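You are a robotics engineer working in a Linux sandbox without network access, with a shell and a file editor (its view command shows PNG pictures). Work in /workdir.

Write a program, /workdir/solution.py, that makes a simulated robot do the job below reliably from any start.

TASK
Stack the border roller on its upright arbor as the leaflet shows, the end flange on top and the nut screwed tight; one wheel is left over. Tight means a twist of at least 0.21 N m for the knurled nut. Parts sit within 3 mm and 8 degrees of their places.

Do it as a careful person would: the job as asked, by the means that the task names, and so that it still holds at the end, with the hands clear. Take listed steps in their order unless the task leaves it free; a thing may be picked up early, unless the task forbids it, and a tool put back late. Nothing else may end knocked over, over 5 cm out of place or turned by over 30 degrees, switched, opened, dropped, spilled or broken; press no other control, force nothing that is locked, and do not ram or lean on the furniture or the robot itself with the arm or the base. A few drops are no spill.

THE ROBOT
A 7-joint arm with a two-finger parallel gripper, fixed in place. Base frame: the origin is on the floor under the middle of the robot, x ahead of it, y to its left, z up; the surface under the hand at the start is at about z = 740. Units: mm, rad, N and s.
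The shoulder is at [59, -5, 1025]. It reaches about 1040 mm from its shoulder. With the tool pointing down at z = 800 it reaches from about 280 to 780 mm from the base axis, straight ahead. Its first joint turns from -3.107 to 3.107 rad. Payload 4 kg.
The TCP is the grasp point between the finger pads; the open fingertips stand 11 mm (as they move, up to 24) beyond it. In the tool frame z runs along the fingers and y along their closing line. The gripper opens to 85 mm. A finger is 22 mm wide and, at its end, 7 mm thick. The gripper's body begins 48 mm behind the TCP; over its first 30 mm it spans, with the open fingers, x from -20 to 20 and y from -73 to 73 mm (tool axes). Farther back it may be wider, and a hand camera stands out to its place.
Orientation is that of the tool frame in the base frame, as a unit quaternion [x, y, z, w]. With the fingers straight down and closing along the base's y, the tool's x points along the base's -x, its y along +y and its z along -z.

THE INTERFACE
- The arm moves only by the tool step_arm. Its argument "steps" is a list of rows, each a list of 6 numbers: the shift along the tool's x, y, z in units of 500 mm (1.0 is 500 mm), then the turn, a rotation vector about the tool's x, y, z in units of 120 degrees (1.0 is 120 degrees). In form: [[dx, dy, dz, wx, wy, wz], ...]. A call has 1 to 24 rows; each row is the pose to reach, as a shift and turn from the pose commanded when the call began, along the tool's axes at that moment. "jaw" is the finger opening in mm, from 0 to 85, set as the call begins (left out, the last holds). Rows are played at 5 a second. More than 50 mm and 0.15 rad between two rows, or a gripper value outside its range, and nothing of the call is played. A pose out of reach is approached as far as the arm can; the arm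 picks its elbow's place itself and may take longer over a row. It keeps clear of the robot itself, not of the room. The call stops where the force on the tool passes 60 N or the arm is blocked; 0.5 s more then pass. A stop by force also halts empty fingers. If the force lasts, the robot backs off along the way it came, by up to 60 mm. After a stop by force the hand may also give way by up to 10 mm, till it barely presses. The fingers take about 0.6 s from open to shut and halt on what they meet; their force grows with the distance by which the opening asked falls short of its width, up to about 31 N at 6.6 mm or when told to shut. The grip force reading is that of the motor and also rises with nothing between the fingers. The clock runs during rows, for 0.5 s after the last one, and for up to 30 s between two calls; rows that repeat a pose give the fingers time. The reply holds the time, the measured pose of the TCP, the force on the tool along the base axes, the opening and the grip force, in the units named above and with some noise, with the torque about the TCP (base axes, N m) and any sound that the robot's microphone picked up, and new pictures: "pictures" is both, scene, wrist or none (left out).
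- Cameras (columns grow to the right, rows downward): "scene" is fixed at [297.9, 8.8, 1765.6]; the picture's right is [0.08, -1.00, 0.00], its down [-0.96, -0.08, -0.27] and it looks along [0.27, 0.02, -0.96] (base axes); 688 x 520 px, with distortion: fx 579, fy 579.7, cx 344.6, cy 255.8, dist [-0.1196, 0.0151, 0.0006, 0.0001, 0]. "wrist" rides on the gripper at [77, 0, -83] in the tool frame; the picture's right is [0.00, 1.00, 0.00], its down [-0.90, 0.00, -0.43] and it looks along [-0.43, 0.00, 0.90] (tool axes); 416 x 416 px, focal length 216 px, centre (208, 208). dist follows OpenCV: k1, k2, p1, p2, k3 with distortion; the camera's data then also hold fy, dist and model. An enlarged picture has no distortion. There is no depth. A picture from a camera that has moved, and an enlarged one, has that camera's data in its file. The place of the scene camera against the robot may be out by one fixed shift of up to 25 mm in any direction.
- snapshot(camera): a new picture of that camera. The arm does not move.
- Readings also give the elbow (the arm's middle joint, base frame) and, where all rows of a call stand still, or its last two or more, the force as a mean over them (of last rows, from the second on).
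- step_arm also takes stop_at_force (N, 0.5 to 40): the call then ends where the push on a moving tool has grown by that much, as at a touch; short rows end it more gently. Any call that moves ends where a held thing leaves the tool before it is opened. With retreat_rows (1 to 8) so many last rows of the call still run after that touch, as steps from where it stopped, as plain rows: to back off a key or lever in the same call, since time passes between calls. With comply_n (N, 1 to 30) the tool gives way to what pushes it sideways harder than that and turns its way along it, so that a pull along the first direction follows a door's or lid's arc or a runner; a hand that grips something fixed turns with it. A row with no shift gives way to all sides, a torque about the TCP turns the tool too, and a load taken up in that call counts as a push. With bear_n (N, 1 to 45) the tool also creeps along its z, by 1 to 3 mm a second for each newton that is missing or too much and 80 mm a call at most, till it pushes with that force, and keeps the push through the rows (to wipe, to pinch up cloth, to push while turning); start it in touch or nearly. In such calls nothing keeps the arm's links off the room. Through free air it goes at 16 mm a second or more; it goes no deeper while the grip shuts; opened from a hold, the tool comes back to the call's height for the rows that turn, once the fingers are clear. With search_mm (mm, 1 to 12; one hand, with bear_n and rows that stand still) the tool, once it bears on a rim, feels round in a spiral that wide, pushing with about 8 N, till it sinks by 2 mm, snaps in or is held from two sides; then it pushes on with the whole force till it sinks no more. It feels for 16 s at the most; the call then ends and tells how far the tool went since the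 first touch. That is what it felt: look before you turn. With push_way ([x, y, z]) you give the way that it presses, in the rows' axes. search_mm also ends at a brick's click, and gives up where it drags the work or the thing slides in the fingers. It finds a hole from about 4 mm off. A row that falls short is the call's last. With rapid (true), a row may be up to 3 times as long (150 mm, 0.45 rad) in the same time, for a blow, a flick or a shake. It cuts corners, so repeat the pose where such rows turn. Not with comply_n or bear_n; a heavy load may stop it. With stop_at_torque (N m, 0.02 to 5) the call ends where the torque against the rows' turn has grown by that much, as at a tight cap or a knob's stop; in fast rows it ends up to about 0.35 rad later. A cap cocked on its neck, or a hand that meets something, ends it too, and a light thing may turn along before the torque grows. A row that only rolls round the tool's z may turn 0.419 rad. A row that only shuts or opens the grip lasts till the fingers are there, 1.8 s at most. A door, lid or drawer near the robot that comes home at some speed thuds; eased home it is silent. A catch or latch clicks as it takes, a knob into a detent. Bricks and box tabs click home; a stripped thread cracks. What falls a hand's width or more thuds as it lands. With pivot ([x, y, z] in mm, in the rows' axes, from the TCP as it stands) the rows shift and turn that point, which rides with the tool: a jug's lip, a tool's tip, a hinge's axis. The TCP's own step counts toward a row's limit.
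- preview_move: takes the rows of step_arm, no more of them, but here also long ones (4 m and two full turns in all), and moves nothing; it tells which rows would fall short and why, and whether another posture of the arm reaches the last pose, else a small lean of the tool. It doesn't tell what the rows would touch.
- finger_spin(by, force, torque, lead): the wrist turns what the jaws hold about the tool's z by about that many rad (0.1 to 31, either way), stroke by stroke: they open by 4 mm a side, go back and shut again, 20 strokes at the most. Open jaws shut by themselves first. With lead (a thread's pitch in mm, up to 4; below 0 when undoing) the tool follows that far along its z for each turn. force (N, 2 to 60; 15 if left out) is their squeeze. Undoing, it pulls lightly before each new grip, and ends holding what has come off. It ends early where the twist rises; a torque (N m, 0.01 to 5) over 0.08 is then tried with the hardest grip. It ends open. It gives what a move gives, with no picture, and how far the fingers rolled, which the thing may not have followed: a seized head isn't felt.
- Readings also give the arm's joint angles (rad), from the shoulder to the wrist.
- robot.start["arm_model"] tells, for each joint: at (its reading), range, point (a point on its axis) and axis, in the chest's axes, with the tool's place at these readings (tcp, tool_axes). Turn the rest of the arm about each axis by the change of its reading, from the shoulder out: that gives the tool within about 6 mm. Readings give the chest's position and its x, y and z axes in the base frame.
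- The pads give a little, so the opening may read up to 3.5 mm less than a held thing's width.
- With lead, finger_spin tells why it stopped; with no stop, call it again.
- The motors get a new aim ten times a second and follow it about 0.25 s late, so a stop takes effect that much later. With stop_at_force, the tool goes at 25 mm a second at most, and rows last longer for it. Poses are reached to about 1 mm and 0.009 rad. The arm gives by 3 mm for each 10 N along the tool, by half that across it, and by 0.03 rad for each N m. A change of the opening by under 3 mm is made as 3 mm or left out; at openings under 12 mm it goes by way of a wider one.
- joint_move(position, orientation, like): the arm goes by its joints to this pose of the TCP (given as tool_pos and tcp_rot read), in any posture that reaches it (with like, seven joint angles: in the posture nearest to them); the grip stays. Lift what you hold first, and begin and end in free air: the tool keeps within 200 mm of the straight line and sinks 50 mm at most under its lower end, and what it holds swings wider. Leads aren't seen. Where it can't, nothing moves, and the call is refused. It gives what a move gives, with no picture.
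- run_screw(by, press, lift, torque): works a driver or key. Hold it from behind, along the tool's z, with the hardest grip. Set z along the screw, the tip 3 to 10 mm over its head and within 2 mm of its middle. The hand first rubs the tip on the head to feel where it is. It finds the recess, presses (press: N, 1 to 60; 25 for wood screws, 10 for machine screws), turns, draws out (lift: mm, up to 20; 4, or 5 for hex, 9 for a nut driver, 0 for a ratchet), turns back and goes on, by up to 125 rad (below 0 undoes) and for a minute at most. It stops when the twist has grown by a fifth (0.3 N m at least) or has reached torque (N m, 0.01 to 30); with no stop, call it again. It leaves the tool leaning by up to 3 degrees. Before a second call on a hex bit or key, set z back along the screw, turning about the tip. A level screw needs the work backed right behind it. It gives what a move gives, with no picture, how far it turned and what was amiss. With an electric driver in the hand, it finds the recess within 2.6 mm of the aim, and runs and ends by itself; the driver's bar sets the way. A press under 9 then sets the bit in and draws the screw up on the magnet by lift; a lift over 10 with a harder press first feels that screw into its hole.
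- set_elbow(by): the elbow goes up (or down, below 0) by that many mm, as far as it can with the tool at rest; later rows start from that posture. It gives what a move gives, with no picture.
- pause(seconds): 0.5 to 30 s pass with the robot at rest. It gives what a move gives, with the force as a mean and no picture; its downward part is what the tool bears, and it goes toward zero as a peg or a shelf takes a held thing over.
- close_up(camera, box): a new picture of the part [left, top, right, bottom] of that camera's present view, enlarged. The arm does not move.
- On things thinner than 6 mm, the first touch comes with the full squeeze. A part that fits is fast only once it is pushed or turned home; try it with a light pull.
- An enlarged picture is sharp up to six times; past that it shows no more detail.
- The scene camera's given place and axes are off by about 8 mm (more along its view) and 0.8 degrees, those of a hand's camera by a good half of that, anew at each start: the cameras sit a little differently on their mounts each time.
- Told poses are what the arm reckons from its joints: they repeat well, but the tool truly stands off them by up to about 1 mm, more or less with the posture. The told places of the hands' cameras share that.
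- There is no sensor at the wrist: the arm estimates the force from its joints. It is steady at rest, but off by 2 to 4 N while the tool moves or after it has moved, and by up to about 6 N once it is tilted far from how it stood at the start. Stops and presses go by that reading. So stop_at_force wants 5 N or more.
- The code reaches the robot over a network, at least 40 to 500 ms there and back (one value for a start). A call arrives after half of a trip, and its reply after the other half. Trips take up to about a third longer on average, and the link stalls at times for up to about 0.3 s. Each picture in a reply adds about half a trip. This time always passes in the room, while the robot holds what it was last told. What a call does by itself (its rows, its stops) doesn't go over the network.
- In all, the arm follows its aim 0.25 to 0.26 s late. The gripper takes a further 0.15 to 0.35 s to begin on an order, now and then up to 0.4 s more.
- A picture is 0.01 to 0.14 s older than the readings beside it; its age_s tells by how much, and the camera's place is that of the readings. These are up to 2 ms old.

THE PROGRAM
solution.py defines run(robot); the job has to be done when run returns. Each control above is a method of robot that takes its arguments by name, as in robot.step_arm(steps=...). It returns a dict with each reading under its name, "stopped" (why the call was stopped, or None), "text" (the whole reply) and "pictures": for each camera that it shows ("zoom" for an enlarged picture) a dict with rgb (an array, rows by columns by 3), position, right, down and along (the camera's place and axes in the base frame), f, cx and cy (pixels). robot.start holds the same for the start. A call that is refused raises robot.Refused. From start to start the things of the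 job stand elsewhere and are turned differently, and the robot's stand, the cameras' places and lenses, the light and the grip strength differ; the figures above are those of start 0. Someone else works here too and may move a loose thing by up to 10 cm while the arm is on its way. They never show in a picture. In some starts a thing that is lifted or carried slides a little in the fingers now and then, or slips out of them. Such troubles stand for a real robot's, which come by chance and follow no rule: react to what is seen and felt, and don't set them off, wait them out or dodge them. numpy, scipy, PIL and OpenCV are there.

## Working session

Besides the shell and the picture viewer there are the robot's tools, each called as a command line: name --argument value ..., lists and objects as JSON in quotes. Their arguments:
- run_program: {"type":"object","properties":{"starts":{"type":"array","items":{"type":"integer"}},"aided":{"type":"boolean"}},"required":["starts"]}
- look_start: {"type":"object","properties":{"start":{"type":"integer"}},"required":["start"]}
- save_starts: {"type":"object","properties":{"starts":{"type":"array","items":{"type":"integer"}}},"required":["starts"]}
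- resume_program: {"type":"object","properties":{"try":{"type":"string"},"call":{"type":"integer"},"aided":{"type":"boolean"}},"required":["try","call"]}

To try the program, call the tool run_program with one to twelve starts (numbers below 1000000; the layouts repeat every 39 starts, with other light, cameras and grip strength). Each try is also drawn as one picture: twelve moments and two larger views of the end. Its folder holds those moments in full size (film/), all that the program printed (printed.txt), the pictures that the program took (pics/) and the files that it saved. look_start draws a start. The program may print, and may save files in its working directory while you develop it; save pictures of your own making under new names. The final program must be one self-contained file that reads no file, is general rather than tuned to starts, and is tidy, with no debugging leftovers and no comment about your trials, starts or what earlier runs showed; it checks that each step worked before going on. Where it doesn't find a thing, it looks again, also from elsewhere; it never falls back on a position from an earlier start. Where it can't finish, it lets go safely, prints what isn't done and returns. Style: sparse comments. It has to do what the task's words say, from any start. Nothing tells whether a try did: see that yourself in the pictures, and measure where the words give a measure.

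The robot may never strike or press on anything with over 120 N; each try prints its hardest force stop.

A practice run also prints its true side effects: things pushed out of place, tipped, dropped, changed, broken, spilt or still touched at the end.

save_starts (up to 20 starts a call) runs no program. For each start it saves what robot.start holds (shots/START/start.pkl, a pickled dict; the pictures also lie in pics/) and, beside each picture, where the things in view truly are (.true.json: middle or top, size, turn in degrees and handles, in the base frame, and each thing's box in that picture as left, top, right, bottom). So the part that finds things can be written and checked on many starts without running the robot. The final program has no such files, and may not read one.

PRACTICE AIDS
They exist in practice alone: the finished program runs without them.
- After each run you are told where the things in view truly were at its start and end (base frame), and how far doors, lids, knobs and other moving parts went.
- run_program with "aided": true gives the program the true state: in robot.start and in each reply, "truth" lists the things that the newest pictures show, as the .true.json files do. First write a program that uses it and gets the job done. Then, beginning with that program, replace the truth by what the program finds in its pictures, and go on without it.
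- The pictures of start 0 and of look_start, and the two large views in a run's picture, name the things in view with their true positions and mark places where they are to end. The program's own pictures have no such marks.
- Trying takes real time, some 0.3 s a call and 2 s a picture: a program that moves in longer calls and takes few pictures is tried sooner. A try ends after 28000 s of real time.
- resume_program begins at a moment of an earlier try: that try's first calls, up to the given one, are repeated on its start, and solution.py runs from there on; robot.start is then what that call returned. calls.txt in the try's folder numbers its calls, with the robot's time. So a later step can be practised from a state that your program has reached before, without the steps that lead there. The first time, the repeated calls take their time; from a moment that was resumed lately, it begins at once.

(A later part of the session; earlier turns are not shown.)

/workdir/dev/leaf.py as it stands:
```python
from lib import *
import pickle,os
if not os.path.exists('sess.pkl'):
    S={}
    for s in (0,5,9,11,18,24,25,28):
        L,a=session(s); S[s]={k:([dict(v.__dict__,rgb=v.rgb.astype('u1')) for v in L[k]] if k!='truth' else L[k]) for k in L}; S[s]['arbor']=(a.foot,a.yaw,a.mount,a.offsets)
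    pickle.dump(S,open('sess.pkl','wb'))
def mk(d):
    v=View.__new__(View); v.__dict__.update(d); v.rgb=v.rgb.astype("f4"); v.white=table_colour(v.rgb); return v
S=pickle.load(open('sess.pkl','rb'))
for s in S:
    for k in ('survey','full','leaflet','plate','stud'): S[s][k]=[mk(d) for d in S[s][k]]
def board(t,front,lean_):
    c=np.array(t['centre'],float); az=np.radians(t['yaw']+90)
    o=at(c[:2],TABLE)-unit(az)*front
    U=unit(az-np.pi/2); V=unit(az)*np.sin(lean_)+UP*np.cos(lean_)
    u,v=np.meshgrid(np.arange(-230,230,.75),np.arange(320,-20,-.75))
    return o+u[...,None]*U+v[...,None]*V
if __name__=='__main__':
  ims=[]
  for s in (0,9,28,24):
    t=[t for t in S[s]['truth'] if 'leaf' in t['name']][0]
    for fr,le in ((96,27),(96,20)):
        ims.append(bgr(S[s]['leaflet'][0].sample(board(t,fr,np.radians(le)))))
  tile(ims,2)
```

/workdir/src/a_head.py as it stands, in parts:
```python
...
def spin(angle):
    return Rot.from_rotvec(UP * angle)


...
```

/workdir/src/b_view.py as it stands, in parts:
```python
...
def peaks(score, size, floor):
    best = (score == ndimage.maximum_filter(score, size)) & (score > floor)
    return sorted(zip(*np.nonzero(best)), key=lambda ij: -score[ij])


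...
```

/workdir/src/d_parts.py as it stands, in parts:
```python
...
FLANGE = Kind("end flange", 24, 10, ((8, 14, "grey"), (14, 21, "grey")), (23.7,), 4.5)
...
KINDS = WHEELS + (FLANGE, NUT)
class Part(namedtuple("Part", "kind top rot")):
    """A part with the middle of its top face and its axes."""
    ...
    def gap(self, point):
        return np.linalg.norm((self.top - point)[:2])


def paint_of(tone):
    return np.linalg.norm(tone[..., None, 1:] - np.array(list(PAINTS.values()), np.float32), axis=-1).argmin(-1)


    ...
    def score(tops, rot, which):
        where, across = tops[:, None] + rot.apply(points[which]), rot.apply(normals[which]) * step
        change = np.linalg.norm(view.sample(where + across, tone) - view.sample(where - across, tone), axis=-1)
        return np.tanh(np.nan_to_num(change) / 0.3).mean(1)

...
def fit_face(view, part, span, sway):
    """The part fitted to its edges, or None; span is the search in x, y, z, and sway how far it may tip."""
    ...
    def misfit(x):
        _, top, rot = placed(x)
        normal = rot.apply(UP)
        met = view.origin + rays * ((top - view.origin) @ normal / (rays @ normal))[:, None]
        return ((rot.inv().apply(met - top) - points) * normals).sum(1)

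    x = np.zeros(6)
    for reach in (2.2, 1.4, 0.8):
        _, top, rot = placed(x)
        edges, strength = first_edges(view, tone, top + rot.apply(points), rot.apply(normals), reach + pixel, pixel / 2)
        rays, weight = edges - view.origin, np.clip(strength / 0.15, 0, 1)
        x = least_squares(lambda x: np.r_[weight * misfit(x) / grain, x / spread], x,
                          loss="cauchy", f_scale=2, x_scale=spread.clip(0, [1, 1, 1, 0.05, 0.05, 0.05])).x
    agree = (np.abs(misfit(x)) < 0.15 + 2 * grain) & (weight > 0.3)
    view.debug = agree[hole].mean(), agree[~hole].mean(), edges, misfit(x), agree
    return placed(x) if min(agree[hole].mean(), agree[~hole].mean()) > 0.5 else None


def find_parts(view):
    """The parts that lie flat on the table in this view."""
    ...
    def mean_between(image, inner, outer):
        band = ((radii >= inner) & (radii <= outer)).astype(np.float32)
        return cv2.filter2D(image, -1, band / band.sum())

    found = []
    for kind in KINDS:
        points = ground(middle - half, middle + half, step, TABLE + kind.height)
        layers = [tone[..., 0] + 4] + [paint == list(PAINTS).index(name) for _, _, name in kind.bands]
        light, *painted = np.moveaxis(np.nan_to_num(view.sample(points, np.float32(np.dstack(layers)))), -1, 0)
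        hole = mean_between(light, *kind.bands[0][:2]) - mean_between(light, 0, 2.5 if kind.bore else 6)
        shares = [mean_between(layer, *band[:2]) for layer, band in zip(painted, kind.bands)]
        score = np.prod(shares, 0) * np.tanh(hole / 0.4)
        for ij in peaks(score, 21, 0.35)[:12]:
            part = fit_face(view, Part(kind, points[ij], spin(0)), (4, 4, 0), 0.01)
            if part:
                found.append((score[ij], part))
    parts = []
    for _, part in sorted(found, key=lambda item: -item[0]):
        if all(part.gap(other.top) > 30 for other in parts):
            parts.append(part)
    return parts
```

```bash
cd /workdir && python - <<'E'
p='/workdir/src/d_parts.py'; s=open(p).read()
s=s.replace('''        x = least_squares(lambda x: np.r_[weight * misfit(x) / grain, x / spread], x,
                          loss="cauchy", f_scale=2, x_scale=spread.clip(0, [1, 1, 1, 0.05, 0.05, 0.05])).x
''','''        x = least_squares(lambda x: np.r_[forgiving(weight * misfit(x) / grain), x / spread], x, x_scale="jac").x
''')
s=s.replace('''def paint_of''','''def forgiving(residuals):
    """Residuals whose squares grow only slowly for outliers."""
    return np.sign(residuals) * np.sqrt(4 * np.log1p(residuals ** 2 / 4))


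def paint_of''')
i=s.index("        for ij in peaks(score, 21")
s=s[:i]+'''        found += [(score[ij], Part(kind, points[ij], spin(0))) for ij in peaks(score, 21, 0.15)]
    parts = []
    view.scores=[]
    for sc, part in sorted(found, key=lambda item: -item[0]):
        if all(part.gap(other.top) > 30 for other in parts):
            parts.append(part); view.scores.append(sc)
    return parts
'''
open(p,'w').write(s)
E
cat > dev/det.py <<'E'
from leaf import *
import time
good={}; 
for s in S:
    T=[t for t in S[s]['truth'] if any(t['name']==k.name for k in KINDS)]
    seen=[0]*len(T); errs=[]; t0=time.time()
    for k in ('survey','full','leaflet'):
      for i,v in enumerate(S[s][k]):
        P=find_parts(v)
        for p,sc in zip(P,v.scores):
            d=[p.gap(np.array(t['centre'])) for t in T]; j=np.argmin(d)
            f=fit_face(v,p,(4,4,0),0.01)
            if d[j]<8 and T[j]['name']==p.kind.name:
                seen[j]+=1; good.setdefault(p.kind.name,[]).append((sc,*v.debug[:2],d[j]))
            elif sc>.3: print('   extra',s,k,i,p.kind.name,p.top,d[j].round(),sc.round(2),np.array(v.debug[:2]))
    print(s,[(t['name'][:3],n) for t,n in zip(T,seen)],round(time.time()-t0,1))
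for n,g in good.items(): print(n,len(g),np.percentile(g,[0,10,50,100],axis=0).T.tolist().__repr__()[:0],np.percentile(g,[0,10,50,100],axis=0).T.ravel())
E
cd dev && python det.py
```

```text
   extra 0 survey 0 end flange [838.17   1.64 750.  ] 127.0 0.97 [0.58 0.19]
   extra 0 survey 0 end flange [ 830.17 -124.36  750.  ] 109.0 0.96 [0.62 0.15]
   extra 0 survey 0 end flange [632.17 -66.36 750.  ] 94.0 0.95 [0.54 0.1 ]
   extra 0 survey 0 end flange [566.17 -66.36 750.  ] 49.0 0.94 [0.67 0.27]
   extra 0 survey 0 end flange [844.17  49.64 750.  ] 148.0 0.94 [0.54 0.19]
   extra 0 survey 0 end flange [858.17 -30.36 750.  ] 146.0 0.92 [0.21 0.23]
   extra 0 survey 0 end flange [576.17  -0.36 750.  ] 88.0 0.9 [0.38 0.29]
   extra 0 survey 0 end flange [634.17  23.64 750.  ] 90.0 0.85 [0.46 0.1 ]
   extra 0 survey 0 end flange [642.17  91.64 750.  ] 30.0 0.85 [0.38 0.12]
   extra 0 survey 0 end flange [834.17 -80.36 750.  ] 114.0 0.84 [0.25 0.27]
   extra 0 survey 0 end flange [606.17  99.64 750.  ] 31.0 0.84 [0.5  0.02]
   extra 0 survey 0 end flange [ 858.17 -148.36  750.  ] 142.0 0.83 [0.17 0.12]
   extra 0 survey 0 end flange [582.17  37.64 750.  ] 94.0 0.82 [0.29 0.35]
   extra 0 survey 0 end flange [612.17 177.64 750.  ] 51.0 0.73 [0.   0.19]
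   extra 0 survey 0 end flange [794.17  11.64 750.  ] 87.0 0.7 [0.79 0.12]
   extra 0 survey 0 end flange [ 662.17 -194.36  750.  ] 88.0 0.68 [0.83 0.02]
   extra 0 survey 0 end flange [622.17 143.64 750.  ] 26.0 0.67 [0.46 0.19]
   extra 0 survey 0 end flange [812.17 -32.36 750.  ] 100.0 0.66 [0.42 0.06]
   extra 0 survey 0 end flange [782.17  87.64 750.  ] 127.0 0.66 [0.75 0.  ]
   extra 0 survey 0 end flange [766.17  35.64 750.  ] 76.0 0.65 [0.62 0.1 ]
   extra 0 survey 0 end flange [ 638.17 -238.36  750.  ] 44.0 0.59 [0.58 0.12]
   extra 0 survey 0 end flange [ 680.17 -314.36  750.  ] 46.0 0.54 [0.54 0.17]
   extra 0 survey 0 end flange [ 542.17 -204.36  750.  ] 131.0 0.45 [0.62 0.  ]
   extra 0 survey 0 end flange [496.17  29.64 750.  ] 86.0 0.38 [0.33 0.  ]
   extra 0 survey 0 end flange [ 578.17 -250.36  750.  ] 76.0 0.37 [0.38 0.06]
   extra 0 survey 0 end flange [858.17  79.64 750.  ] 176.0 0.32 [0.12 0.12]
   extra 0 survey 1 end flange [ 520.2  -460.44  750.  ] 220.0 0.72 [0.5  0.02]
   extra 0 survey 1 end flange [ 468.2  -488.44  750.  ] 275.0 0.72 [0.75 0.04]
   extra 0 survey 1 end flange [ 730.2  -368.44  750.  ] 120.0 0.71 [0.5  0.06]
   extra 0 survey 1 end flange [ 670.2  -318.44  750.  ] 44.0 0.68 [0.42 0.08]
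   extra 0 survey 1 end flange [ 686.2  -582.44  750.  ] 304.0 0.62 [0.5 0. ]
   extra 0 survey 1 end flange [ 638.2  -238.44  750.  ] 44.0 0.6 [0.5  0.15]
   extra 0 survey 1 end flange [ 562.2  -464.44  750.  ] 203.0 0.51 [0.42 0.  ]
   extra 0 survey 1 end flange [ 422.2  -336.44  750.  ] 233.0 0.47 [0.5 0. ]
   extra 0 survey 1 end flange [ 542.2  -204.44  750.  ] 131.0 0.47 [0.58 0.  ]
   extra 0 survey 1 end flange [ 578.2  -250.44  750.  ] 76.0 0.36 [0.54 0.  ]
   extra 0 survey 2 end flange [686.72 520.59 750.  ] 253.0 0.64 [0.62 0.  ]
   extra 0 survey 2 end flange [606.72 316.59 750.  ] 47.0 0.51 [0.58 0.06]
   extra 0 survey 2 end flange [430.72 200.59 750.  ] 97.0 0.49 [0.42 0.04]
   extra 0 survey 2 end flange [678.72 302.59 750.  ] 93.0 0.31 [0.33 0.  ]
   extra 0 survey 2 end flange [746.72 654.59 750.  ] 399.0 0.31 [0. 0.]
   extra 0 survey 3 end flange [844.73  28.61 750.  ] 140.0 0.97 [0.25 0.27]
   extra 0 survey 3 end flange [840.73 -15.39 750.  ] 128.0 0.96 [0.42 0.23]
   extra 0 survey 3 end flange [634.73  62.61 750.  ] 57.0 0.9 [0.5  0.12]
   extra 0 survey 3 end flange [634.73 -15.39 750.  ] 78.0 0.9 [0.54 0.12]
   extra 0 survey 3 end flange [564.73  64.61 750.  ] 85.0 0.88 [0.75 0.06]
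   extra 0 survey 3 end flange [838.73 134.61 750.  ] 199.0 0.85 [0.38 0.1 ]
   extra 0 survey 3 end flange [574.73  -1.39 750.  ] 86.0 0.83 [0.62 0.23]
   extra 0 survey 3 end flange [636.73 -61.39 750.  ] 87.0 0.82 [0.46 0.08]
   extra 0 survey 3 end flange [856.73 192.61 750.  ] 212.0 0.82 [0.33 0.04]
   extra 0 survey 3 end flange [564.73 -61.39 750.  ] 48.0 0.78 [0.42 0.21]
   extra 0 survey 3 end flange [ 600.73 -145.39  750.  ] 116.0 0.73 [0.   0.06]
   extra 0 survey 3 end flange [836.73  92.61 750.  ] 167.0 0.71 [0.54 0.1 ]
   extra 0 survey 3 end flange [766.73  44.61 750.  ] 83.0 0.68 [0.62 0.08]
   extra 0 survey 3 end flange [782.73  98.61 750.  ] 137.0 0.68 [0.71 0.02]
   extra 0 survey 3 end flange [826.73 182.61 750.  ] 184.0 0.66 [0.38 0.12]
   extra 0 survey 3 end flange [818.73  56.61 750.  ] 130.0 0.65 [0.21 0.02]
   extra 0 survey 3 end flange [828.73 230.61 750.  ] 183.0 0.59 [0.38 0.02]
   extra 0 survey 3 end flange [528.73 -37.39 750.  ] 30.0 0.56 [0.54 0.19]
   extra 0 survey 3 end flange [604.73 316.61 750.  ] 45.0 0.52 [0.5  0.06]
   extra 0 survey 3 end flange [430.73 200.61 750.  ] 97.0 0.52 [0.38 0.08]
   extra 0 survey 3 end flange [496.73  40.61 750.  ] 76.0 0.44 [0.5 0. ]
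   extra 0 survey 3 end flange [ 634.73 -107.39  750.  ] 88.0 0.32 [0.25 0.12]
   extra 0 survey 3 end flange [ 482.73 -145.39  750.  ] 87.0 0.32 [0. 0.]
   extra 0 survey 3 end flange [678.73 302.61 750.  ] 93.0 0.32 [0.54 0.  ]
   extra 0 survey 4 end flange [576.    8.1 750. ] 94.0 0.9 [0.46 0.08]
   extra 0 survey 4 end flange [564.   60.1 750. ] 88.0 0.89 [0.38 0.08]
   extra 0 survey 4 end flange [650.  416.1 750. ] 145.0 0.89 [0. 0.]
   extra 0 survey 4 end flange [636.   60.1 750. ] 59.0 0.88 [0.33 0.15]
   extra 0 survey 4 end flange [634.    8.1 750. ] 84.0 0.85 [0.58 0.08]
   extra 0 survey 4 end flange [782.   94.1 750. ] 132.0 0.71 [0.71 0.04]
   extra 0 survey 4 end flange [624.  -25.9 750. ] 89.0 0.71 [0.33 0.08]
   extra 0 survey 4 end flange [796.   18.1 750. ] 91.0 0.68 [0.79 0.12]
   extra 0 survey 4 end flange [766.   40.1 750. ] 79.0 0.66 [0.67 0.08]
   extra 0 survey 4 end flange [606.  310.1 750. ] 45.0 0.51 [0.5 0.1]
   extra 0 survey 4 end flange [426.   14.1 750. ] 84.0 0.5 [0.67 0.  ]
   extra 0 survey 4 end flange [420.  192.1 750. ] 94.0 0.5 [0.46 0.  ]
   extra 0 survey 4 end flange [496.   34.1 750. ] 82.0 0.37 [0.5 0. ]
   extra 0 survey 4 end flange [678.  298.1 750. ] 88.0 0.3 [0.42 0.  ]
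   extra 0 survey 5 end flange [575.92   8.04 750.  ] 94.0 0.89 [0.58 0.1 ]
   extra 0 survey 5 end flange [635.92 -61.96 750.  ] 88.0 0.89 [0.33 0.08]
   extra 0 survey 5 end flange [631.92  10.04 750.  ] 86.0 0.87 [0.54 0.08]
   extra 0 survey 5 end flange [ 627.92 -387.96  750.  ] 109.0 0.86 [0. 0.]
   extra 0 survey 5 end flange [561.92  58.04 750.  ] 91.0 0.85 [0.29 0.08]
   extra 0 survey 5 end flange [635.92  60.04 750.  ] 59.0 0.85 [0.38 0.12]
   extra 0 survey 5 end flange [565.92 -63.96 750.  ] 49.0 0.82 [0.29 0.21]
   extra 0 survey 5 end flange [809.92 -73.96 750.  ] 92.0 0.73 [0.62 0.12]
   extra 0 survey 5 end flange [793.92  18.04 750.  ] 89.0 0.7 [0.79 0.12]
   extra 0 survey 5 end flange [ 807.92 -107.96  750.  ] 85.0 0.67 [0.29 0.12]
   extra 0 survey 5 end flange [ 663.92 -189.96  750.  ] 92.0 0.67 [0.88 0.04]
   extra 0 survey 5 end flange [765.92  40.04 750.  ] 79.0 0.65 [0.71 0.08]
   extra 0 survey 5 end flange [ 675.92 -311.96  750.  ] 42.0 0.64 [0.5  0.06]
   extra 0 survey 5 end flange [811.92 -43.96 750.  ] 102.0 0.64 [0.33 0.08]
   extra 0 survey 5 end flange [ 639.92 -231.96  750.  ] 50.0 0.62 [0.62 0.12]
   extra 0 survey 5 end flange [ 541.92 -199.96  750.  ] 133.0 0.5 [0.62 0.  ]
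   extra 0 survey 5 end flange [425.92  14.04 750.  ] 84.0 0.5 [0.71 0.  ]
   extra 0 survey 5 end flange [ 423.92 -329.96  750.  ] 229.0 0.49 [0.38 0.02]
   extra 0 survey 5 end flange [ 577.92 -245.96  750.  ] 78.0 0.39 [0.5 0. ]
   extra 0 survey 5 end flange [495.92  36.04 750.  ] 80.0 0.36 [0.38 0.  ]
   extra 0 full 0 end flange [ 325.64 -264.27  750.  ] 217.0 0.99 [0.54 0.08]
   extra 0 full 0 end flange [317.64 265.73 750.  ] 214.0 0.99 [0.5  0.12]
   extra 0 full 0 end flange [  63.64 -440.27  750.  ] 516.0 0.96 [0.46 0.29]
   extra 0 full 0 end flange [379.64 183.73 750.  ] 113.0 0.96 [0.46 0.19]
   extra 0 full 0 end flange [ 385.64 -174.27  750.  ] 111.0 0.95 [0.33 0.12]
   extra 0 full 0 end flange [ 35.64 311.73 750.  ] 474.0 0.95 [0.46 0.21]
   extra 0 full 0 end flange [239.64 -10.27 750.  ] 193.0 0.93 [0.46 0.31]
   extra 0 full 0 end flange [257.64 257.73 750.  ] 255.0 0.92 [0.67 0.12]
   extra 0 full 0 end flange [  63.64 -326.27  750.  ] 441.0 0.9 [0.46 0.23]
   extra 0 full 0 end flange [ 269.64 -262.27  750.  ] 246.0 0.9 [0.75 0.19]
   extra 0 full 0 end flange [   9.64 -474.27  750.  ] 578.0 0.89 [0.42 0.25]
   extra 0 full 0 end flange [199.64 247.73 750.  ] 299.0 0.89 [0.88 0.33]
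   extra 0 full 0 end flange [ 213.64 -434.27  750.  ] 420.0 0.88 [0.42 0.17]
   extra 0 full 0 end flange [ 221.64 -402.27  750.  ] 389.0 0.88 [0.33 0.33]
   extra 0 full 0 end flange [225.64 319.73 750.  ] 318.0 0.88 [0.42 0.23]
   extra 0 full 0 end flange [ 249.64 -358.27  750.  ] 336.0 0.86 [0.25 0.27]
   extra 0 full 0 end flange [633.64   9.73 750.  ] 84.0 0.86 [0.33 0.27]
   extra 0 full 0 end flange [331.64 175.73 750.  ] 149.0 0.84 [0.38 0.19]
   extra 0 full 0 end flange [ -40.36 -418.27  750.  ] 580.0 0.84 [0.46 0.15]
   extra 0 full 0 end flange [ 339.64 -168.27  750.  ] 129.0 0.84 [0.38 0.04]
   extra 0 full 0 end flange [575.64   9.73 750.  ] 95.0 0.84 [0.42 0.23]
   extra 0 full 0 end flange [ 249.64 -286.27  750.  ] 277.0 0.84 [0.54 0.4 ]
   extra 0 full 0 end flange [-50.36 279.73 750.  ] 543.0 0.83 [0.42 0.06]
   extra 0 full 0 end flange [ 211.64 -254.27  750.  ] 280.0 0.82 [0.58 0.33]
   extra 0 full 0 end flange [  43.64 -412.27  750.  ] 511.0 0.82 [0.46 0.33]
   extra 0 full 0 end flange [  -0.36 -416.27  750.  ] 547.0 0.82 [0.29 0.15]
   extra 0 full 0 end flange [267.64 197.73 750.  ] 216.0 0.82 [0.42 0.42]
   extra 0 full 0 end flange [635.64 -40.27 750.  ] 80.0 0.79 [0.67 0.23]
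   extra 0 full 0 end flange [563.64  59.73 750.  ] 89.0 0.75 [0.67 0.12]
   extra 0 full 0 end flange [563.64 -62.27 750.  ] 47.0 0.73 [0.71 0.19]
   extra 0 full 0 end flange [ -48.36 -332.27  750.  ] 539.0 0.73 [0.17 0.4 ]
   extra 0 full 0 end flange [781.64  93.73 750.  ] 132.0 0.69 [0.88 0.  ]
   extra 0 full 0 end flange [ 311.64 -232.27  750.  ] 197.0 0.68 [0.29 0.25]
   extra 0 full 0 end flange [175.64 105.73 750.  ] 289.0 0.68 [0.42 0.1 ]
   extra 0 full 0 end flange [ 79.64   3.73 750.  ] 351.0 0.65 [0.5  0.44]
   extra 0 full 0 end flange [795.64  17.73 750.  ] 90.0 0.65 [0.96 0.12]
   extra 0 full 0 end flange [119.64  -2.27 750.  ] 311.0 0.65 [0.42 0.38]
   extra 0 full 0 spacer wheel [561.64 229.73 752.  ] 5.0 0.63 [0.47 0.42]
   extra 0 full 0 end flange [ 37.64 447.73 750.  ] 545.0 0.63 [0.58 0.12]
   extra 0 full 0 end flange [175.64 171.73 750.  ] 296.0 0.63 [0.42 0.23]
   extra 0 full 0 end flange [767.64  41.73 750.  ] 82.0 0.63 [0.54 0.15]
   extra 0 full 0 end flange [105.64 -36.27 750.  ] 319.0 0.62 [0.62 0.02]
   extra 0 full 0 end flange [ 663.64 -190.27  750.  ] 92.0 0.62 [1.  0.1]
   extra 0 full 0 end flange [ 675.64 -312.27  750.  ] 42.0 0.61 [0.62 0.15]
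   extra 0 full 0 end flange [ 17.64 191.73 750.  ] 455.0 0.58 [0.29 0.35]
   extra 0 full 0 end flange [ 639.64 -232.27  750.  ] 49.0 0.58 [0.83 0.08]
   extra 0 full 0 end flange [125.64 463.73 750.  ] 466.0 0.55 [0.5  0.35]
   extra 0 full 0 end flange [309.64 427.73 750.  ] 282.0 0.54 [0.88 0.02]
   extra 0 full 0 end flange [175.64 -82.27 750.  ] 248.0 0.52 [0.46 0.4 ]
   extra 0 full 0 end flange [811.64 -50.27 750.  ] 103.0 0.52 [0.54 0.08]
   extra 0 full 0 end flange [175.64  27.73 750.  ] 266.0 0.51 [0.46 0.19]
   extra 0 full 0 end flange [175.64 -44.27 750.  ] 249.0 0.5 [0.54 0.15]
   extra 0 full 0 end flange [ 805.64 -124.27  750.  ] 85.0 0.49 [0.71 0.17]
   extra 0 full 0 end flange [ 27.64 481.73 750.  ] 564.0 0.48 [0.58 0.21]
   extra 0 full 0 end flange [ 117.64 -406.27  750.  ] 454.0 0.47 [0.79 0.21]
   extra 0 full 0 end flange [ 155.64 -406.27  750.  ] 430.0 0.47 [0.5  0.27]
   extra 0 full 0 end flange [605.64 311.73 750.  ] 45.0 0.47 [0.75 0.15]
   extra 0 full 0 end flange [  -2.36 -236.27  750.  ] 457.0 0.46 [0.5  0.17]
   extra 0 full 0 end flange [-30.36 193.73 750.  ] 502.0 0.44 [0.54 0.27]
   extra 0 full 0 end flange [ 423.64 -330.27  750.  ] 230.0 0.42 [0.71 0.  ]
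   extra 0 full 0 end flange [139.64 387.73 750.  ] 428.0 0.41 [0.58 0.19]
   extra 0 full 0 end flange [ 541.64 -198.27  750.  ] 135.0 0.41 [0.75 0.  ]
   extra 0 full 0 end flange [ 187.64 -404.27  750.  ] 409.0 0.4 [0.29 0.29]
   extra 0 full 0 end flange [101.64 383.73 750.  ] 455.0 0.4 [0.33 0.52]
   extra 0 full 0 end flange [ -46.36 -226.27  750.  ] 495.0 0.4 [0.5  0.29]
   extra 0 full 0 end flange [425.64  13.73 750.  ] 84.0 0.39 [1. 0.]
   extra 0 full 0 end flange [ 97.64 115.73 750.  ] 367.0 0.38 [0.54 0.12]
   extra 0 full 0 end flange [ 147.64 -348.27  750.  ] 391.0 0.38 [0.79 0.23]
   extra 0 full 0 end flange [ 577.64 -246.27  750.  ] 78.0 0.33 [0.58 0.02]
   extra 0 full 0 end flange [209.64 -40.27 750.  ] 215.0 0.32 [0.33 0.33]
   extra 0 full 0 end flange [207.64  57.73 750.  ] 250.0 0.31 [0.46 0.33]
   extra 0 full 0 end flange [495.64  35.73 750.  ] 80.0 0.31 [0.79 0.  ]
   extra 0 full 0 end flange [183.64 387.73 750.  ] 388.0 0.31 [0.38 0.38]
   extra 0 full 0 end flange [153.64 299.73 750.  ] 365.0 0.31 [0.25 0.23]
   extra 0 leaflet 0 end flange [550.91 133.38 750.  ] 80.0 0.99 [0.58 0.15]
   extra 0 leaflet 0 end flange [496.91 151.38 750.  ] 52.0 0.99 [0.62 0.06]
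   extra 0 leaflet 0 end flange [ 498.91 -184.62  750.  ] 121.0 0.99 [0.71 0.04]
   extra 0 leaflet 0 end flange [ 628.91 -194.62  750.  ] 88.0 0.98 [0.67 0.17]
   extra 0 leaflet 0 end flange [ 552.91 -156.62  750.  ] 98.0 0.98 [0.67 0.17]
   extra 0 leaflet 0 end flange [ 668.91 -144.62  750.  ] 68.0 0.97 [0.46 0.04]
   extra 0 leaflet 0 end flange [644.91 161.38 750.  ] 45.0 0.97 [0.5  0.21]
   extra 0 leaflet 0 end flange [666.91 123.38 750.  ] 37.0 0.97 [0.5  0.06]
   extra 0 leaflet 0 end flange [1170.91  445.38  750.  ] 573.0 0.96 [0.75 0.12]
   extra 0 leaflet 0 end flange [932.91  17.38 750.  ] 223.0 0.95 [0.5  0.19]
   extra 0 leaflet 0 end flange [610.91 179.38 750.  ] 51.0 0.95 [0.25 0.25]
   extra 0 leaflet 0 end flange [840.91  -2.62 750.  ] 129.0 0.95 [0.42 0.15]
   extra 0 leaflet 0 end flange [510.91 205.38 750.  ] 53.0 0.93 [0.58 0.15]
   extra 0 leaflet 0 end flange [ 900.91 -154.62  750.  ] 185.0 0.92 [0.88 0.19]
   extra 0 leaflet 0 end flange [ 482.91 -124.62  750.  ] 69.0 0.92 [0.54 0.1 ]
   extra 0 leaflet 0 end flange [512.91  53.38 750.  ] 74.0 0.92 [0.5  0.04]
   extra 0 leaflet 0 end flange [846.91  35.38 750.  ] 145.0 0.92 [0.33 0.27]
   extra 0 leaflet 0 end flange [1160.91  271.38  750.  ] 518.0 0.91 [0.67 0.17]
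   extra 0 leaflet 0 end flange [966.91 333.38 750.  ] 342.0 0.91 [0.67 0.08]
   extra 0 leaflet 0 end flange [478.91 221.38 750.  ] 81.0 0.91 [0.25 0.42]
   extra 0 leaflet 0 end flange [958.91 201.38 750.  ] 313.0 0.9 [0.42 0.27]
   extra 0 leaflet 0 end flange [582.91 151.38 750.  ] 57.0 0.89 [0.5  0.17]
   extra 0 leaflet 0 end flange [ 508.91 -238.62  750.  ] 145.0 0.89 [0.5  0.12]
   extra 0 leaflet 0 end flange [ 566.91 -260.62  750.  ] 84.0 0.89 [0.21 0.21]
< truncated lines 198-2211 >
...1]
   extra 28 full 0 end flange [637.32  11.2  750.  ] 59.0 0.88 [0.5  0.12]
   extra 28 full 0 end flange [ -88.68 -456.8   750.  ] 618.0 0.87 [0.   0.33]
   extra 28 full 0 end flange [ 295.32 -176.8   750.  ] 188.0 0.87 [0.46 0.08]
   extra 28 full 0 end flange [637.32 -40.8  750.  ] 59.0 0.82 [0.58 0.15]
   extra 28 full 0 end flange [217.32 217.2  750.  ] 283.0 0.8 [0.58 0.35]
   extra 28 full 0 end flange [ 59.32 185.2  750.  ] 404.0 0.78 [0.5  0.06]
   extra 28 full 0 end flange [ 671.32 -362.8   750.  ] 111.0 0.75 [0.62 0.19]
   extra 28 full 0 end flange [783.32  45.2  750.  ] 142.0 0.74 [0.71 0.04]
   extra 28 full 0 end flange [201.32 395.2  750.  ] 421.0 0.74 [0.29 0.42]
   extra 28 full 0 end flange [141.32 447.2  750.  ] 499.0 0.73 [0.12 0.21]
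   extra 28 full 0 end flange [-28.68 483.2  750.  ] 644.0 0.72 [0.5  0.25]
   extra 28 full 0 end flange [177.32 163.2  750.  ] 287.0 0.72 [0.   0.44]
   extra 28 full 0 end flange [177.32 123.2  750.  ] 272.0 0.71 [0.42 0.06]
   extra 28 full 0 end flange [177.32  91.2  750.  ] 264.0 0.71 [0.33 0.04]
   extra 28 full 0 end flange [  51.32 -464.8   750.  ] 482.0 0.7 [0.25 0.15]
   extra 28 full 0 end flange [769.32  -8.8  750.  ] 115.0 0.69 [0.58 0.1 ]
   extra 28 full 0 end flange [ 179.32 -404.8   750.  ] 345.0 0.67 [0.21 0.44]
   extra 28 full 0 end flange [175.32  41.2  750.  ] 261.0 0.67 [0.46 0.15]
   extra 28 full 0 end flange [  59.32 -402.8   750.  ] 464.0 0.67 [0.46 0.38]
   extra 28 full 0 end flange [ 81.32 405.2  750.  ] 511.0 0.67 [0.38 0.21]
   extra 28 full 0 end flange [177.32 -96.8  750.  ] 292.0 0.65 [0.42 0.17]
   extra 28 full 0 end flange [ 641.32 -280.8   750.  ] 42.0 0.63 [0.83 0.12]
   extra 28 full 0 end flange [  29.32 -506.8   750.  ] 515.0 0.63 [0.5  0.12]
   extra 28 full 0 end flange [  87.32 -442.8   750.  ] 442.0 0.61 [0.38 0.23]
   extra 28 full 0 end flange [ 543.32 -248.8   750.  ] 82.0 0.6 [0.75 0.  ]
   extra 28 full 0 end flange [797.32 -30.8  750.  ] 128.0 0.6 [0.79 0.06]
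   extra 28 full 0 end flange [173.32 339.2  750.  ] 400.0 0.6 [0.75 0.1 ]
   extra 28 full 0 end flange [311.32 379.2  750.  ] 322.0 0.59 [0.67 0.04]
   extra 28 full 0 end flange [121.32  -0.8  750.  ] 317.0 0.57 [0.62 0.12]
   extra 28 full 0 end flange [427.32 -34.8  750.  ] 73.0 0.56 [0.79 0.  ]
   extra 28 full 0 end flange [433.32 147.2  750.  ] 109.0 0.56 [0.58 0.12]
   extra 28 full 0 end flange [125.32 109.2  750.  ] 319.0 0.55 [0.54 0.04]
   extra 28 full 0 end flange [797.32 -68.8  750.  ] 118.0 0.55 [0.71 0.04]
   extra 28 full 0 end flange [-60.68 151.2  750.  ] 509.0 0.55 [0.54 0.04]
   extra 28 full 0 end flange [ 81.32 461.2  750.  ] 552.0 0.55 [0.75 0.38]
   extra 28 full 0 end flange [  -8.68 -490.8   750.  ] 547.0 0.54 [0.75 0.25]
   extra 28 full 0 end flange [ 159.32 -344.8   750.  ] 356.0 0.54 [0.33 0.12]
   extra 28 full 0 end flange [175.32  -4.8  750.  ] 264.0 0.53 [0.38 0.1 ]
   extra 28 full 0 end flange [301.32 413.2  750.  ] 346.0 0.51 [0.62 0.15]
   extra 28 full 0 end flange [ 425.32 -376.8   750.  ] 98.0 0.5 [0.75 0.  ]
   extra 28 full 0 end flange [ 247.32 -466.8   750.  ] 296.0 0.46 [0.33 0.06]
   extra 28 full 0 end flange [ 579.32 -294.8   750.  ] 84.0 0.45 [0.58 0.  ]
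   extra 28 full 0 end flange [499.32 -12.8  750.  ] 81.0 0.45 [0.54 0.  ]
   extra 28 full 0 end flange [141.32 337.2  750.  ] 420.0 0.44 [0.62 0.23]
   extra 28 full 0 end flange [  43.32 -170.8   750.  ] 439.0 0.43 [0.54 0.21]
   extra 28 full 0 end flange [ 303.32 -318.8   750.  ] 217.0 0.4 [0.67 0.  ]
   extra 28 full 0 end flange [ 441.32 -114.8   750.  ] 90.0 0.39 [0.67 0.  ]
   extra 28 full 0 end flange [109.32 341.2  750.  ] 446.0 0.38 [0.46 0.1 ]
   extra 28 full 0 end flange [139.32 219.2  750.  ] 348.0 0.37 [0.79 0.04]
   extra 28 full 0 end flange [ 711.32 -398.8   750.  ] 152.0 0.34 [0.46 0.04]
   extra 28 full 0 end flange [211.32 -60.8  750.  ] 245.0 0.33 [0.5  0.35]
   extra 28 full 0 end flange [ 159.32 -278.8   750.  ] 333.0 0.33 [0.58 0.08]
   extra 28 full 0 end flange [159.32 305.2  750.  ] 385.0 0.33 [0.58 0.17]
   extra 28 full 0 end flange [403.32  97.2  750.  ] 68.0 0.33 [0.71 0.02]
   extra 28 full 0 spacer wheel [209.32 175.2  752.  ] 265.0 0.32 [0.56 0.31]
   extra 28 full 0 spacer wheel [233.32 393.2  752.  ] 393.0 0.31 [0.47 0.33]
   extra 28 full 0 end flange [681.32 249.2  750.  ] 53.0 0.31 [0.21 0.08]
   extra 28 full 0 end flange [209.32  43.2  750.  ] 227.0 0.3 [0.5  0.15]
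   extra 28 leaflet 0 end flange [519.58 111.04 750.  ] 76.0 1.0 [0.79 0.04]
   extra 28 leaflet 0 end flange [489.58  95.04 750.  ] 78.0 1.0 [0.67 0.02]
   extra 28 leaflet 0 end flange [1175.58  165.04  750.  ] 455.0 1.0 [0.83 0.19]
   extra 28 leaflet 0 end flange [ 487.58 -164.96  750.  ] 31.0 1.0 [0.62 0.02]
   extra 28 leaflet 0 end flange [ 519.58 -184.96  750.  ] 39.0 0.99 [0.75 0.04]
   extra 28 leaflet 0 end flange [653.58 115.04 750.  ] 46.0 0.99 [0.5  0.08]
   extra 28 leaflet 0 end flange [ 819.58 -334.96  750.  ] 169.0 0.99 [0.83 0.21]
   extra 28 leaflet 0 end flange [ 655.58 -200.96  750.  ] 33.0 0.99 [0.5  0.12]
   extra 28 leaflet 0 end flange [561.58  93.04 750.  ] 82.0 0.99 [0.62 0.04]
   extra 28 leaflet 0 end flange [ 563.58 -178.96  750.  ] 83.0 0.98 [0.5  0.06]
   extra 28 leaflet 0 end flange [ 797.58 -170.96  750.  ] 142.0 0.98 [0.29 0.35]
   extra 28 leaflet 0 end flange [ 809.58 -122.96  750.  ] 136.0 0.98 [0.25 0.33]
   extra 28 leaflet 0 end flange [ 785.58 -204.96  750.  ] 123.0 0.98 [0.54 0.17]
   extra 28 leaflet 0 end flange [ 669.58 -168.96  750.  ] 14.0 0.98 [0.38 0.12]
   extra 28 leaflet 0 end flange [ 847.58 -236.96  750.  ] 176.0 0.97 [0.46 0.15]
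   extra 28 leaflet 0 end flange [567.58 227.04 750.  ] 47.0 0.97 [0.38 0.23]
   extra 28 leaflet 0 end flange [615.58 139.04 750.  ] 66.0 0.97 [0.21 0.08]
   extra 28 leaflet 0 end flange [923.58  -6.96 750.  ] 255.0 0.97 [0.42 0.15]
   extra 28 leaflet 0 end flange [505.58  59.04 750.  ] 73.0 0.96 [0.46 0.04]
   extra 28 leaflet 0 end flange [959.58 119.04 750.  ] 256.0 0.96 [0.83 0.12]
   extra 28 leaflet 0 end flange [1119.58 -176.96  750.  ] 450.0 0.96 [0.71 0.17]
   extra 28 leaflet 0 end flange [1129.58   -2.96  750.  ] 456.0 0.96 [0.83 0.15]
   extra 28 leaflet 0 end flange [525.58 157.04 750.  ] 39.0 0.96 [0.5  0.17]
   extra 28 leaflet 0 end flange [ 525.58 -232.96  750.  ] 58.0 0.95 [0.58 0.08]
   extra 28 leaflet 0 end flange [585.58 147.04 750.  ] 38.0 0.95 [0.42 0.23]
   extra 28 leaflet 0 end flange [531.58  23.04 750.  ] 97.0 0.95 [0.46 0.02]
   extra 28 leaflet 0 end flange [ 761.58 -290.96  750.  ] 98.0 0.95 [0.33 0.42]
   extra 28 leaflet 0 end flange [ 637.58 -110.96  750.  ] 52.0 0.94 [0.42 0.19]
   extra 28 leaflet 0 end flange [ 883.58 -174.96  750.  ] 224.0 0.94 [0.46 0.17]
   extra 28 leaflet 0 end flange [ 511.58 -128.96  750.  ] 72.0 0.94 [0.21 0.08]
   extra 28 leaflet 0 end flange [1167.58   -2.96  750.  ] 494.0 0.94 [0.75 0.08]
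   extra 28 leaflet 0 end flange [ 943.58 -328.96  750.  ] 282.0 0.94 [0.5  0.19]
   extra 28 leaflet 0 end flange [ 567.58 -306.96  750.  ] 67.0 0.93 [0.5  0.19]
   extra 28 leaflet 0 end flange [1071.58 -348.96  750.  ] 411.0 0.93 [0.71 0.38]
   extra 28 leaflet 0 end flange [ 565.58 -110.96  750.  ] 107.0 0.93 [0.33 0.1 ]
   extra 28 leaflet 0 end flange [575.58 -58.96 750.  ] 107.0 0.93 [0.71 0.15]
   extra 28 leaflet 0 end flange [563.58   9.04 750.  ] 101.0 0.93 [0.25 0.1 ]
   extra 28 leaflet 0 end flange [497.58 175.04 750.  ] 62.0 0.92 [0.33 0.1 ]
   extra 28 leaflet 0 end flange [ 531.58 -100.96  750.  ] 106.0 0.92 [0.46 0.1 ]
   extra 28 leaflet 0 end flange [903.58  81.04 750.  ] 226.0 0.92 [0.75 0.12]
   extra 28 leaflet 0 end flange [637.58  11.04 750.  ] 59.0 0.91 [0.33 0.15]
   extra 28 leaflet 0 end flange [1011.58 -464.96  750.  ] 401.0 0.9 [0.46 0.27]
   extra 28 leaflet 0 end flange [ 483.58 -260.96  750.  ] 66.0 0.9 [0.33 0.19]
   extra 28 leaflet 0 end flange [1083.58 -164.96  750.  ] 412.0 0.89 [0.5  0.06]
   extra 28 leaflet 0 end flange [1039.58 -334.96  750.  ] 377.0 0.88 [0.79 0.04]
   extra 28 leaflet 0 end flange [531.58  -8.96 750.  ] 106.0 0.87 [0.29 0.08]
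   extra 28 leaflet 0 end flange [823.58 -22.96 750.  ] 155.0 0.87 [0.54 0.27]
   extra 28 leaflet 0 end flange [623.58 -28.96 750.  ] 77.0 0.86 [0.38 0.21]
   extra 28 leaflet 0 end flange [623.58 -70.96 750.  ] 57.0 0.84 [0.42 0.21]
   extra 28 leaflet 0 end flange [1047.58 -278.96  750.  ] 377.0 0.82 [0.62 0.04]
   extra 28 leaflet 0 end flange [1091.58 -114.96  750.  ] 413.0 0.82 [0.58 0.04]
   extra 28 leaflet 0 end flange [933.58  35.04 750.  ] 278.0 0.81 [0.79 0.25]
   extra 28 leaflet 0 end flange [ 931.58 -372.96  750.  ] 286.0 0.81 [0.62 0.19]
   extra 28 leaflet 0 end flange [813.58 -64.96 750.  ] 135.0 0.8 [0.67 0.15]
   extra 28 leaflet 0 end flange [855.58  77.04 750.  ] 193.0 0.79 [0.58 0.33]
   extra 28 leaflet 0 end flange [839.58  35.04 750.  ] 197.0 0.78 [0.38 0.33]
   extra 28 leaflet 0 end flange [1147.58 -484.96  750.  ] 530.0 0.77 [0.79 0.15]
   extra 28 leaflet 0 end flange [893.58 281.04 750.  ] 181.0 0.77 [0.67 0.  ]
   extra 28 leaflet 0 end flange [1087.58  -70.96  750.  ] 408.0 0.76 [0.58 0.08]
   extra 28 leaflet 0 end flange [1129.58   91.04  750.  ] 425.0 0.76 [0.75 0.12]
   extra 28 leaflet 0 end flange [ 863.58 -278.96  750.  ] 193.0 0.76 [0.5  0.27]
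   extra 28 leaflet 0 end flange [781.58  45.04 750.  ] 140.0 0.75 [0.71 0.02]
   extra 28 leaflet 0 end flange [669.58  85.04 750.  ] 30.0 0.75 [0.46 0.12]
   extra 28 leaflet 0 end flange [973.58 413.04 750.  ] 317.0 0.75 [0.   0.04]
   extra 28 leaflet 0 end flange [ 671.58 -360.96  750.  ] 109.0 0.74 [0.54 0.17]
   extra 28 leaflet 0 end flange [1143.58 -228.96  750.  ] 472.0 0.74 [0.58 0.29]
   extra 28 leaflet 0 end flange [1149.58 -134.96  750.  ] 473.0 0.71 [0.5  0.17]
   extra 28 leaflet 0 end flange [1161.58 -308.96  750.  ] 493.0 0.71 [0.29 0.17]
   extra 28 leaflet 0 end flange [1109.58 -292.96  750.  ] 439.0 0.7 [0.42 0.35]
   extra 28 leaflet 0 end flange [1189.58 -120.96  750.  ] 511.0 0.7 [0.29 0.08]
   extra 28 leaflet 0 end flange [767.58  -8.96 750.  ] 113.0 0.7 [0.58 0.08]
   extra 28 leaflet 0 end flange [1193.58   59.04  750.  ] 496.0 0.69 [0.92 0.  ]
   extra 28 leaflet 0 end flange [1073.58  169.04  750.  ] 353.0 0.69 [0.58 0.08]
   extra 28 leaflet 0 end flange [ 991.58 -512.96  750.  ] 413.0 0.69 [0.33 0.15]
   extra 28 leaflet 0 end flange [ 639.58 -280.96  750.  ] 43.0 0.67 [0.71 0.06]
   extra 28 leaflet 0 end flange [1057.58    9.04  750.  ] 388.0 0.67 [0.67 0.  ]
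   extra 28 leaflet 0 end flange [889.58  43.04 750.  ] 241.0 0.66 [0.33 0.25]
   extra 28 leaflet 0 end flange [ 523.58 -288.96  750.  ] 66.0 0.66 [0.38 0.21]
   extra 28 leaflet 0 end flange [1187.58 -256.96  750.  ] 516.0 0.65 [0.46 0.19]
   extra 28 leaflet 0 end flange [1139.58   51.04  750.  ] 448.0 0.65 [0.58 0.  ]
   extra 28 leaflet 0 end flange [ 905.58 -100.96  750.  ] 226.0 0.65 [0.21 0.23]
   extra 28 leaflet 0 end flange [903.58 223.04 750.  ] 180.0 0.62 [1. 0.]
   extra 28 leaflet 0 end flange [1195.58 -508.96  750.  ] 583.0 0.6 [0.5  0.25]
   extra 28 leaflet 0 end flange [995.58   7.04 750.  ] 328.0 0.59 [0.62 0.02]
   extra 28 leaflet 0 end flange [ 913.58 -136.96  750.  ] 240.0 0.57 [0.42 0.1 ]
   extra 28 leaflet 0 end flange [985.58 -60.96 750.  ] 306.0 0.57 [1.   0.27]
   extra 28 leaflet 0 end flange [1027.58 -142.96  750.  ] 353.0 0.53 [0.71 0.  ]
   extra 28 leaflet 0 end flange [787.58 -98.96 750.  ] 109.0 0.52 [0.21 0.12]
   extra 28 leaflet 0 end flange [ 947.58 -198.96  750.  ] 281.0 0.52 [0.79 0.17]
   extra 28 leaflet 0 end flange [1137.58 -368.96  750.  ] 480.0 0.52 [0.58 0.02]
   extra 28 leaflet 0 end flange [ 983.58 -132.96  750.  ] 308.0 0.51 [0.58 0.02]
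   extra 28 leaflet 0 end flange [1073.58  413.04  750.  ] 400.0 0.51 [0.46 0.17]
   extra 28 leaflet 0 end flange [1073.58  353.04  750.  ] 375.0 0.51 [0.29 0.19]
   extra 28 leaflet 0 end flange [1163.58 -172.96  750.  ] 492.0 0.51 [0.62 0.12]
   extra 28 leaflet 0 end flange [987.58  93.04 750.  ] 292.0 0.48 [0.29 0.38]
   extra 28 leaflet 0 end flange [1173.58  -84.96  750.  ] 494.0 0.48 [0.38 0.23]
   extra 28 leaflet 0 end flange [ 865.58 -106.96  750.  ] 187.0 0.48 [0.38 0.02]
   extra 28 leaflet 0 end flange [ 965.58 -284.96  750.  ] 295.0 0.47 [0.58 0.02]
   extra 28 leaflet 0 end flange [1011.58 -306.96  750.  ] 344.0 0.46 [0.42 0.15]
   extra 28 leaflet 0 end flange [1175.58  -40.96  750.  ] 497.0 0.46 [0.25 0.35]
   extra 28 leaflet 0 end flange [857.58 313.04 750.  ] 164.0 0.46 [0.79 0.  ]
   extra 28 leaflet 0 end flange [1039.58  163.04  750.  ] 320.0 0.46 [0.58 0.08]
   extra 28 leaflet 0 end flange [ 909.58 -256.96  750.  ] 238.0 0.45 [0.54 0.1 ]
   extra 28 leaflet 0 end flange [ 971.58 -486.96  750.  ] 381.0 0.44 [0.46 0.17]
   extra 28 leaflet 0 end flange [971.58  51.04 750.  ] 299.0 0.44 [0.54 0.06]
   extra 28 leaflet 0 end flange [1073.58  259.04  750.  ] 352.0 0.43 [0.29 0.12]
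   extra 28 leaflet 0 end flange [469.58  33.04 750.  ] 34.0 0.42 [0.21 0.04]
   extra 28 leaflet 0 end flange [831.58 -98.96 750.  ] 153.0 0.4 [0.29 0.12]
   extra 28 leaflet 0 end flange [ 851.58 -366.96  750.  ] 213.0 0.39 [0.54 0.06]
   extra 28 leaflet 0 end flange [879.58 -36.96 750.  ] 204.0 0.39 [0.62 0.12]
   extra 28 leaflet 0 spacer wheel [ 839.58 -154.96  752.  ] 176.0 0.36 [0.33 0.1 ]
   extra 28 leaflet 0 end flange [ 935.58 -456.96  750.  ] 334.0 0.35 [0.21 0.1 ]
   extra 28 leaflet 0 end flange [887.58   7.04 750.  ] 225.0 0.34 [0.46 0.  ]
   extra 28 leaflet 0 end flange [ 885.58 -414.96  750.  ] 269.0 0.34 [0.25 0.04]
   extra 28 leaflet 0 end flange [ 911.58 -436.96  750.  ] 303.0 0.33 [0.21 0.06]
   extra 28 leaflet 0 end flange [1131.58  181.04  750.  ] 409.0 0.33 [0.21 0.12]
   extra 28 leaflet 0 end flange [679.58 249.04 750.  ] 54.0 0.33 [0.42 0.06]
   extra 28 leaflet 0 end flange [1039.58   57.04  750.  ] 354.0 0.3 [0.62 0.15]
   extra 28 leaflet 0 spacer wheel [1037.58  -44.96  752.  ] 359.0 0.3 [0.53 0.29]
   extra 28 leaflet 0 end flange [1003.58   63.04  750.  ] 320.0 0.3 [0.58 0.19]
28 [('str', 4), ('zig', 4), ('spa', 5), ('dia', 3), ('spa', 5), ('zig', 3), ('str', 3), ('end', 3), ('knu', 6), ('dot', 3)] 22.1
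knurled nut 33  [0.34 0.78 0.96 1.   0.   0.42 0.58 1.   0.54 0.65 0.73 1.   0.19 0.65 1.58 4.1 ]
end flange 30  [0.94 0.96 1.   1.   0.   0.   0.4  1.   0.75 0.89 1.   1.   0.5  0.83 1.34 3.25]
spacer wheel 65  [0.16 0.76 0.93 0.99 0.03 0.47 1.   1.   0.38 0.8  0.98 1.   0.75 0.93 1.99 6.08]
stripe wheel 62  [0.17 0.6  0.8  0.93 0.42 0.5  0.96 1.   0.05 0.11 0.32 0.96 0.26 0.49 1.43 4.39]
diamond wheel 30  [0.19 0.82 0.92 0.96 0.28 0.44 0.92 1.   0.17 0.21 0.31 0.95 0.26 0.47 1.41 4.19]
zigzag wheel 61  [0.36 0.75 0.89 0.96 0.36 0.5  0.89 1.   0.07 0.17 0.33 0.75 0.1  0.53 1.42 3.53]
dot wheel 28  [0.36 0.71 0.85 0.94 0.42 0.5  0.76 1.   0.   0.11 0.26 0.66 0.53 0.94 1.66 3.33]
```

```bash
cd /workdir && python - <<'E'
p='/workdir/src/d_parts.py'; s=open(p).read()
s=s.replace('''        hole = mean_between(light, *kind.bands[0][:2]) - mean_between(light, 0, 2.5 if kind.bore else 6)
''','''        face = mean_between(light, *kind.bands[0][:2])
        hole = face - mean_between(light, 0, 2.5 if kind.bore else 6)
''')
s=s.replace('''        found += [(score''','''        if kind is FLANGE:  # as grey as the table, but even, and with a shadow around it
            uneven = np.sqrt(np.abs(mean_between(light ** 2, 8, 21) - mean_between(light, 8, 21) ** 2))
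            shadow = mean_between(light, 16, 21) - mean_between(light, 25, 29)
            score *= (uneven < 0.1) * (face > 3.4) * np.clip(shadow / 0.1, 0, 1)
            view.dbg=uneven,shadow,face,points
        found += [(score''')
open(p,'w').write(s)
E
cat > dev/det.py <<'E'
from leaf import *
import time
good={}; extra=[]; fl=[]
for s in S:
    T=[t for t in S[s]['truth'] if any(t['name']==k.name for k in KINDS)]
    seen=[0]*len(T); errs=[]; t0=time.time()
    for k in ('survey','full','leaflet'):
      for i,v in enumerate(S[s][k]):
        P=find_parts(v)
        for p,sc in zip(P,v.scores):
            d=[p.gap(np.array(t['centre'])) for t in T]; j=np.argmin(d)
            if d[j]<8 and T[j]['name']==p.kind.name:
                seen[j]+=1; good.setdefault(p.kind.name,[]).append((sc,d[j]))
                if p.kind is FLANGE:
                    ij=np.unravel_index(np.linalg.norm(v.dbg[3]-p.top,axis=-1).argmin(),v.dbg[0].shape); fl.append([x[ij] for x in v.dbg[:3]])
            else: extra.append((sc.round(2),s,k,i,p.kind.name,p.top,d[j].round(),T[j]['name']))
    print(s,[(t['name'][:3],n) for t,n in zip(T,seen)],round(time.time()-t0,1))
for n,g in good.items(): print(n,len(g),np.percentile(g,[0,10,50,100],axis=0).T.ravel())
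print(np.min(fl,0),np.max(fl,0),len(extra))
for e in sorted(extra,key=lambda e:-e[0])[:14]: print(*e)
E
cd dev && python det.py
```

```text
0 [('str', 4), ('zig', 4), ('spa', 5), ('dia', 4), ('spa', 4), ('zig', 2), ('str', 3), ('end', 6), ('knu', 4), ('dot', 2)] 2.8
5 [('str', 3), ('zig', 5), ('spa', 5), ('dia', 4), ('spa', 4), ('zig', 0), ('str', 5), ('end', 3), ('knu', 1), ('dot', 4)] 3.0
9 [('str', 4), ('zig', 5), ('spa', 4), ('dia', 4), ('spa', 3), ('zig', 5), ('str', 4), ('end', 2), ('knu', 5), ('dot', 4)] 3.1
11 [('str', 3), ('zig', 5), ('spa', 4), ('dia', 4), ('spa', 5), ('zig', 5), ('str', 4), ('end', 3), ('knu', 4), ('dot', 4)] 3.0
18 [('str', 6), ('zig', 4), ('spa', 3), ('dia', 5), ('spa', 3), ('zig', 4), ('str', 4), ('end', 5), ('knu', 4), ('dot', 4)] 2.7
24 [('str', 5), ('zig', 5), ('spa', 5), ('dia', 5), ('spa', 3), ('zig', 3), ('str', 5), ('end', 3), ('knu', 4), ('dot', 4)] 2.7
25 [('str', 3), ('zig', 5), ('spa', 6), ('dia', 3), ('spa', 3), ('zig', 4), ('str', 4), ('end', 5), ('knu', 5), ('dot', 4)] 2.8
28 [('str', 4), ('zig', 5), ('spa', 5), ('dia', 3), ('spa', 5), ('zig', 4), ('str', 3), ('end', 3), ('knu', 6), ('dot', 4)] 3.0
knurled nut 33 [0.34 0.78 0.96 1.   0.19 0.65 1.58 4.1 ]
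end flange 30 [0.94 0.96 1.   1.   0.5  0.83 1.38 3.25]
spacer wheel 67 [0.16 0.68 0.93 0.99 0.59 0.91 1.99 6.08]
stripe wheel 64 [0.16 0.55 0.8  0.93 0.26 0.5  1.44 4.39]
diamond wheel 32 [0.19 0.61 0.9  0.96 0.26 0.49 1.29 4.19]
zigzag wheel 65 [0.15 0.52 0.88 0.96 0.1  0.59 1.44 3.53]
dot wheel 30 [0.18 0.63 0.84 0.94 0.53 0.96 1.68 3.69]
[0.01 0.13 3.84] [0.03 1.3  4.3 ] 853
0.76 11 survey 5 end flange [ 782.68 -411.9   750.  ] 157.0 zigzag wheel
0.74 9 leaflet 0 end flange [ 254.91 -764.24  750.  ] 121.0 zigzag wheel
0.73 11 full 0 end flange [ 780.45 -412.07  750.  ] 156.0 zigzag wheel
0.72 11 leaflet 0 end flange [ 721.28 -359.77  750.  ] 80.0 zigzag wheel
0.69 24 survey 0 end flange [ 769.46 -267.59  750.  ] 62.0 spacer wheel
0.69 28 survey 0 end flange [784.99  36.72 750.  ] 145.0 stripe wheel
0.68 11 survey 0 end flange [ 721.14 -368.46  750.  ] 88.0 zigzag wheel
0.68 18 survey 0 end flange [ 669.14 -320.62  750.  ] 105.0 spacer wheel
0.68 25 leaflet 0 end flange [ 675.33 -258.68  750.  ] 54.0 knurled nut
0.68 28 full 0 end flange [395.32 147.2  750.  ] 117.0 diamond wheel
0.67 5 leaflet 0 end flange [1051.24  184.92  750.  ] 401.0 zigzag wheel
0.66 11 leaflet 0 end flange [ 713.28 -235.77  750.  ] 47.0 stripe wheel
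0.66 28 survey 0 end flange [ 678.99 -365.28  750.  ] 113.0 spacer wheel
0.66 28 survey 3 end flange [399.68 154.74 750.  ] 122.0 diamond wheel
```

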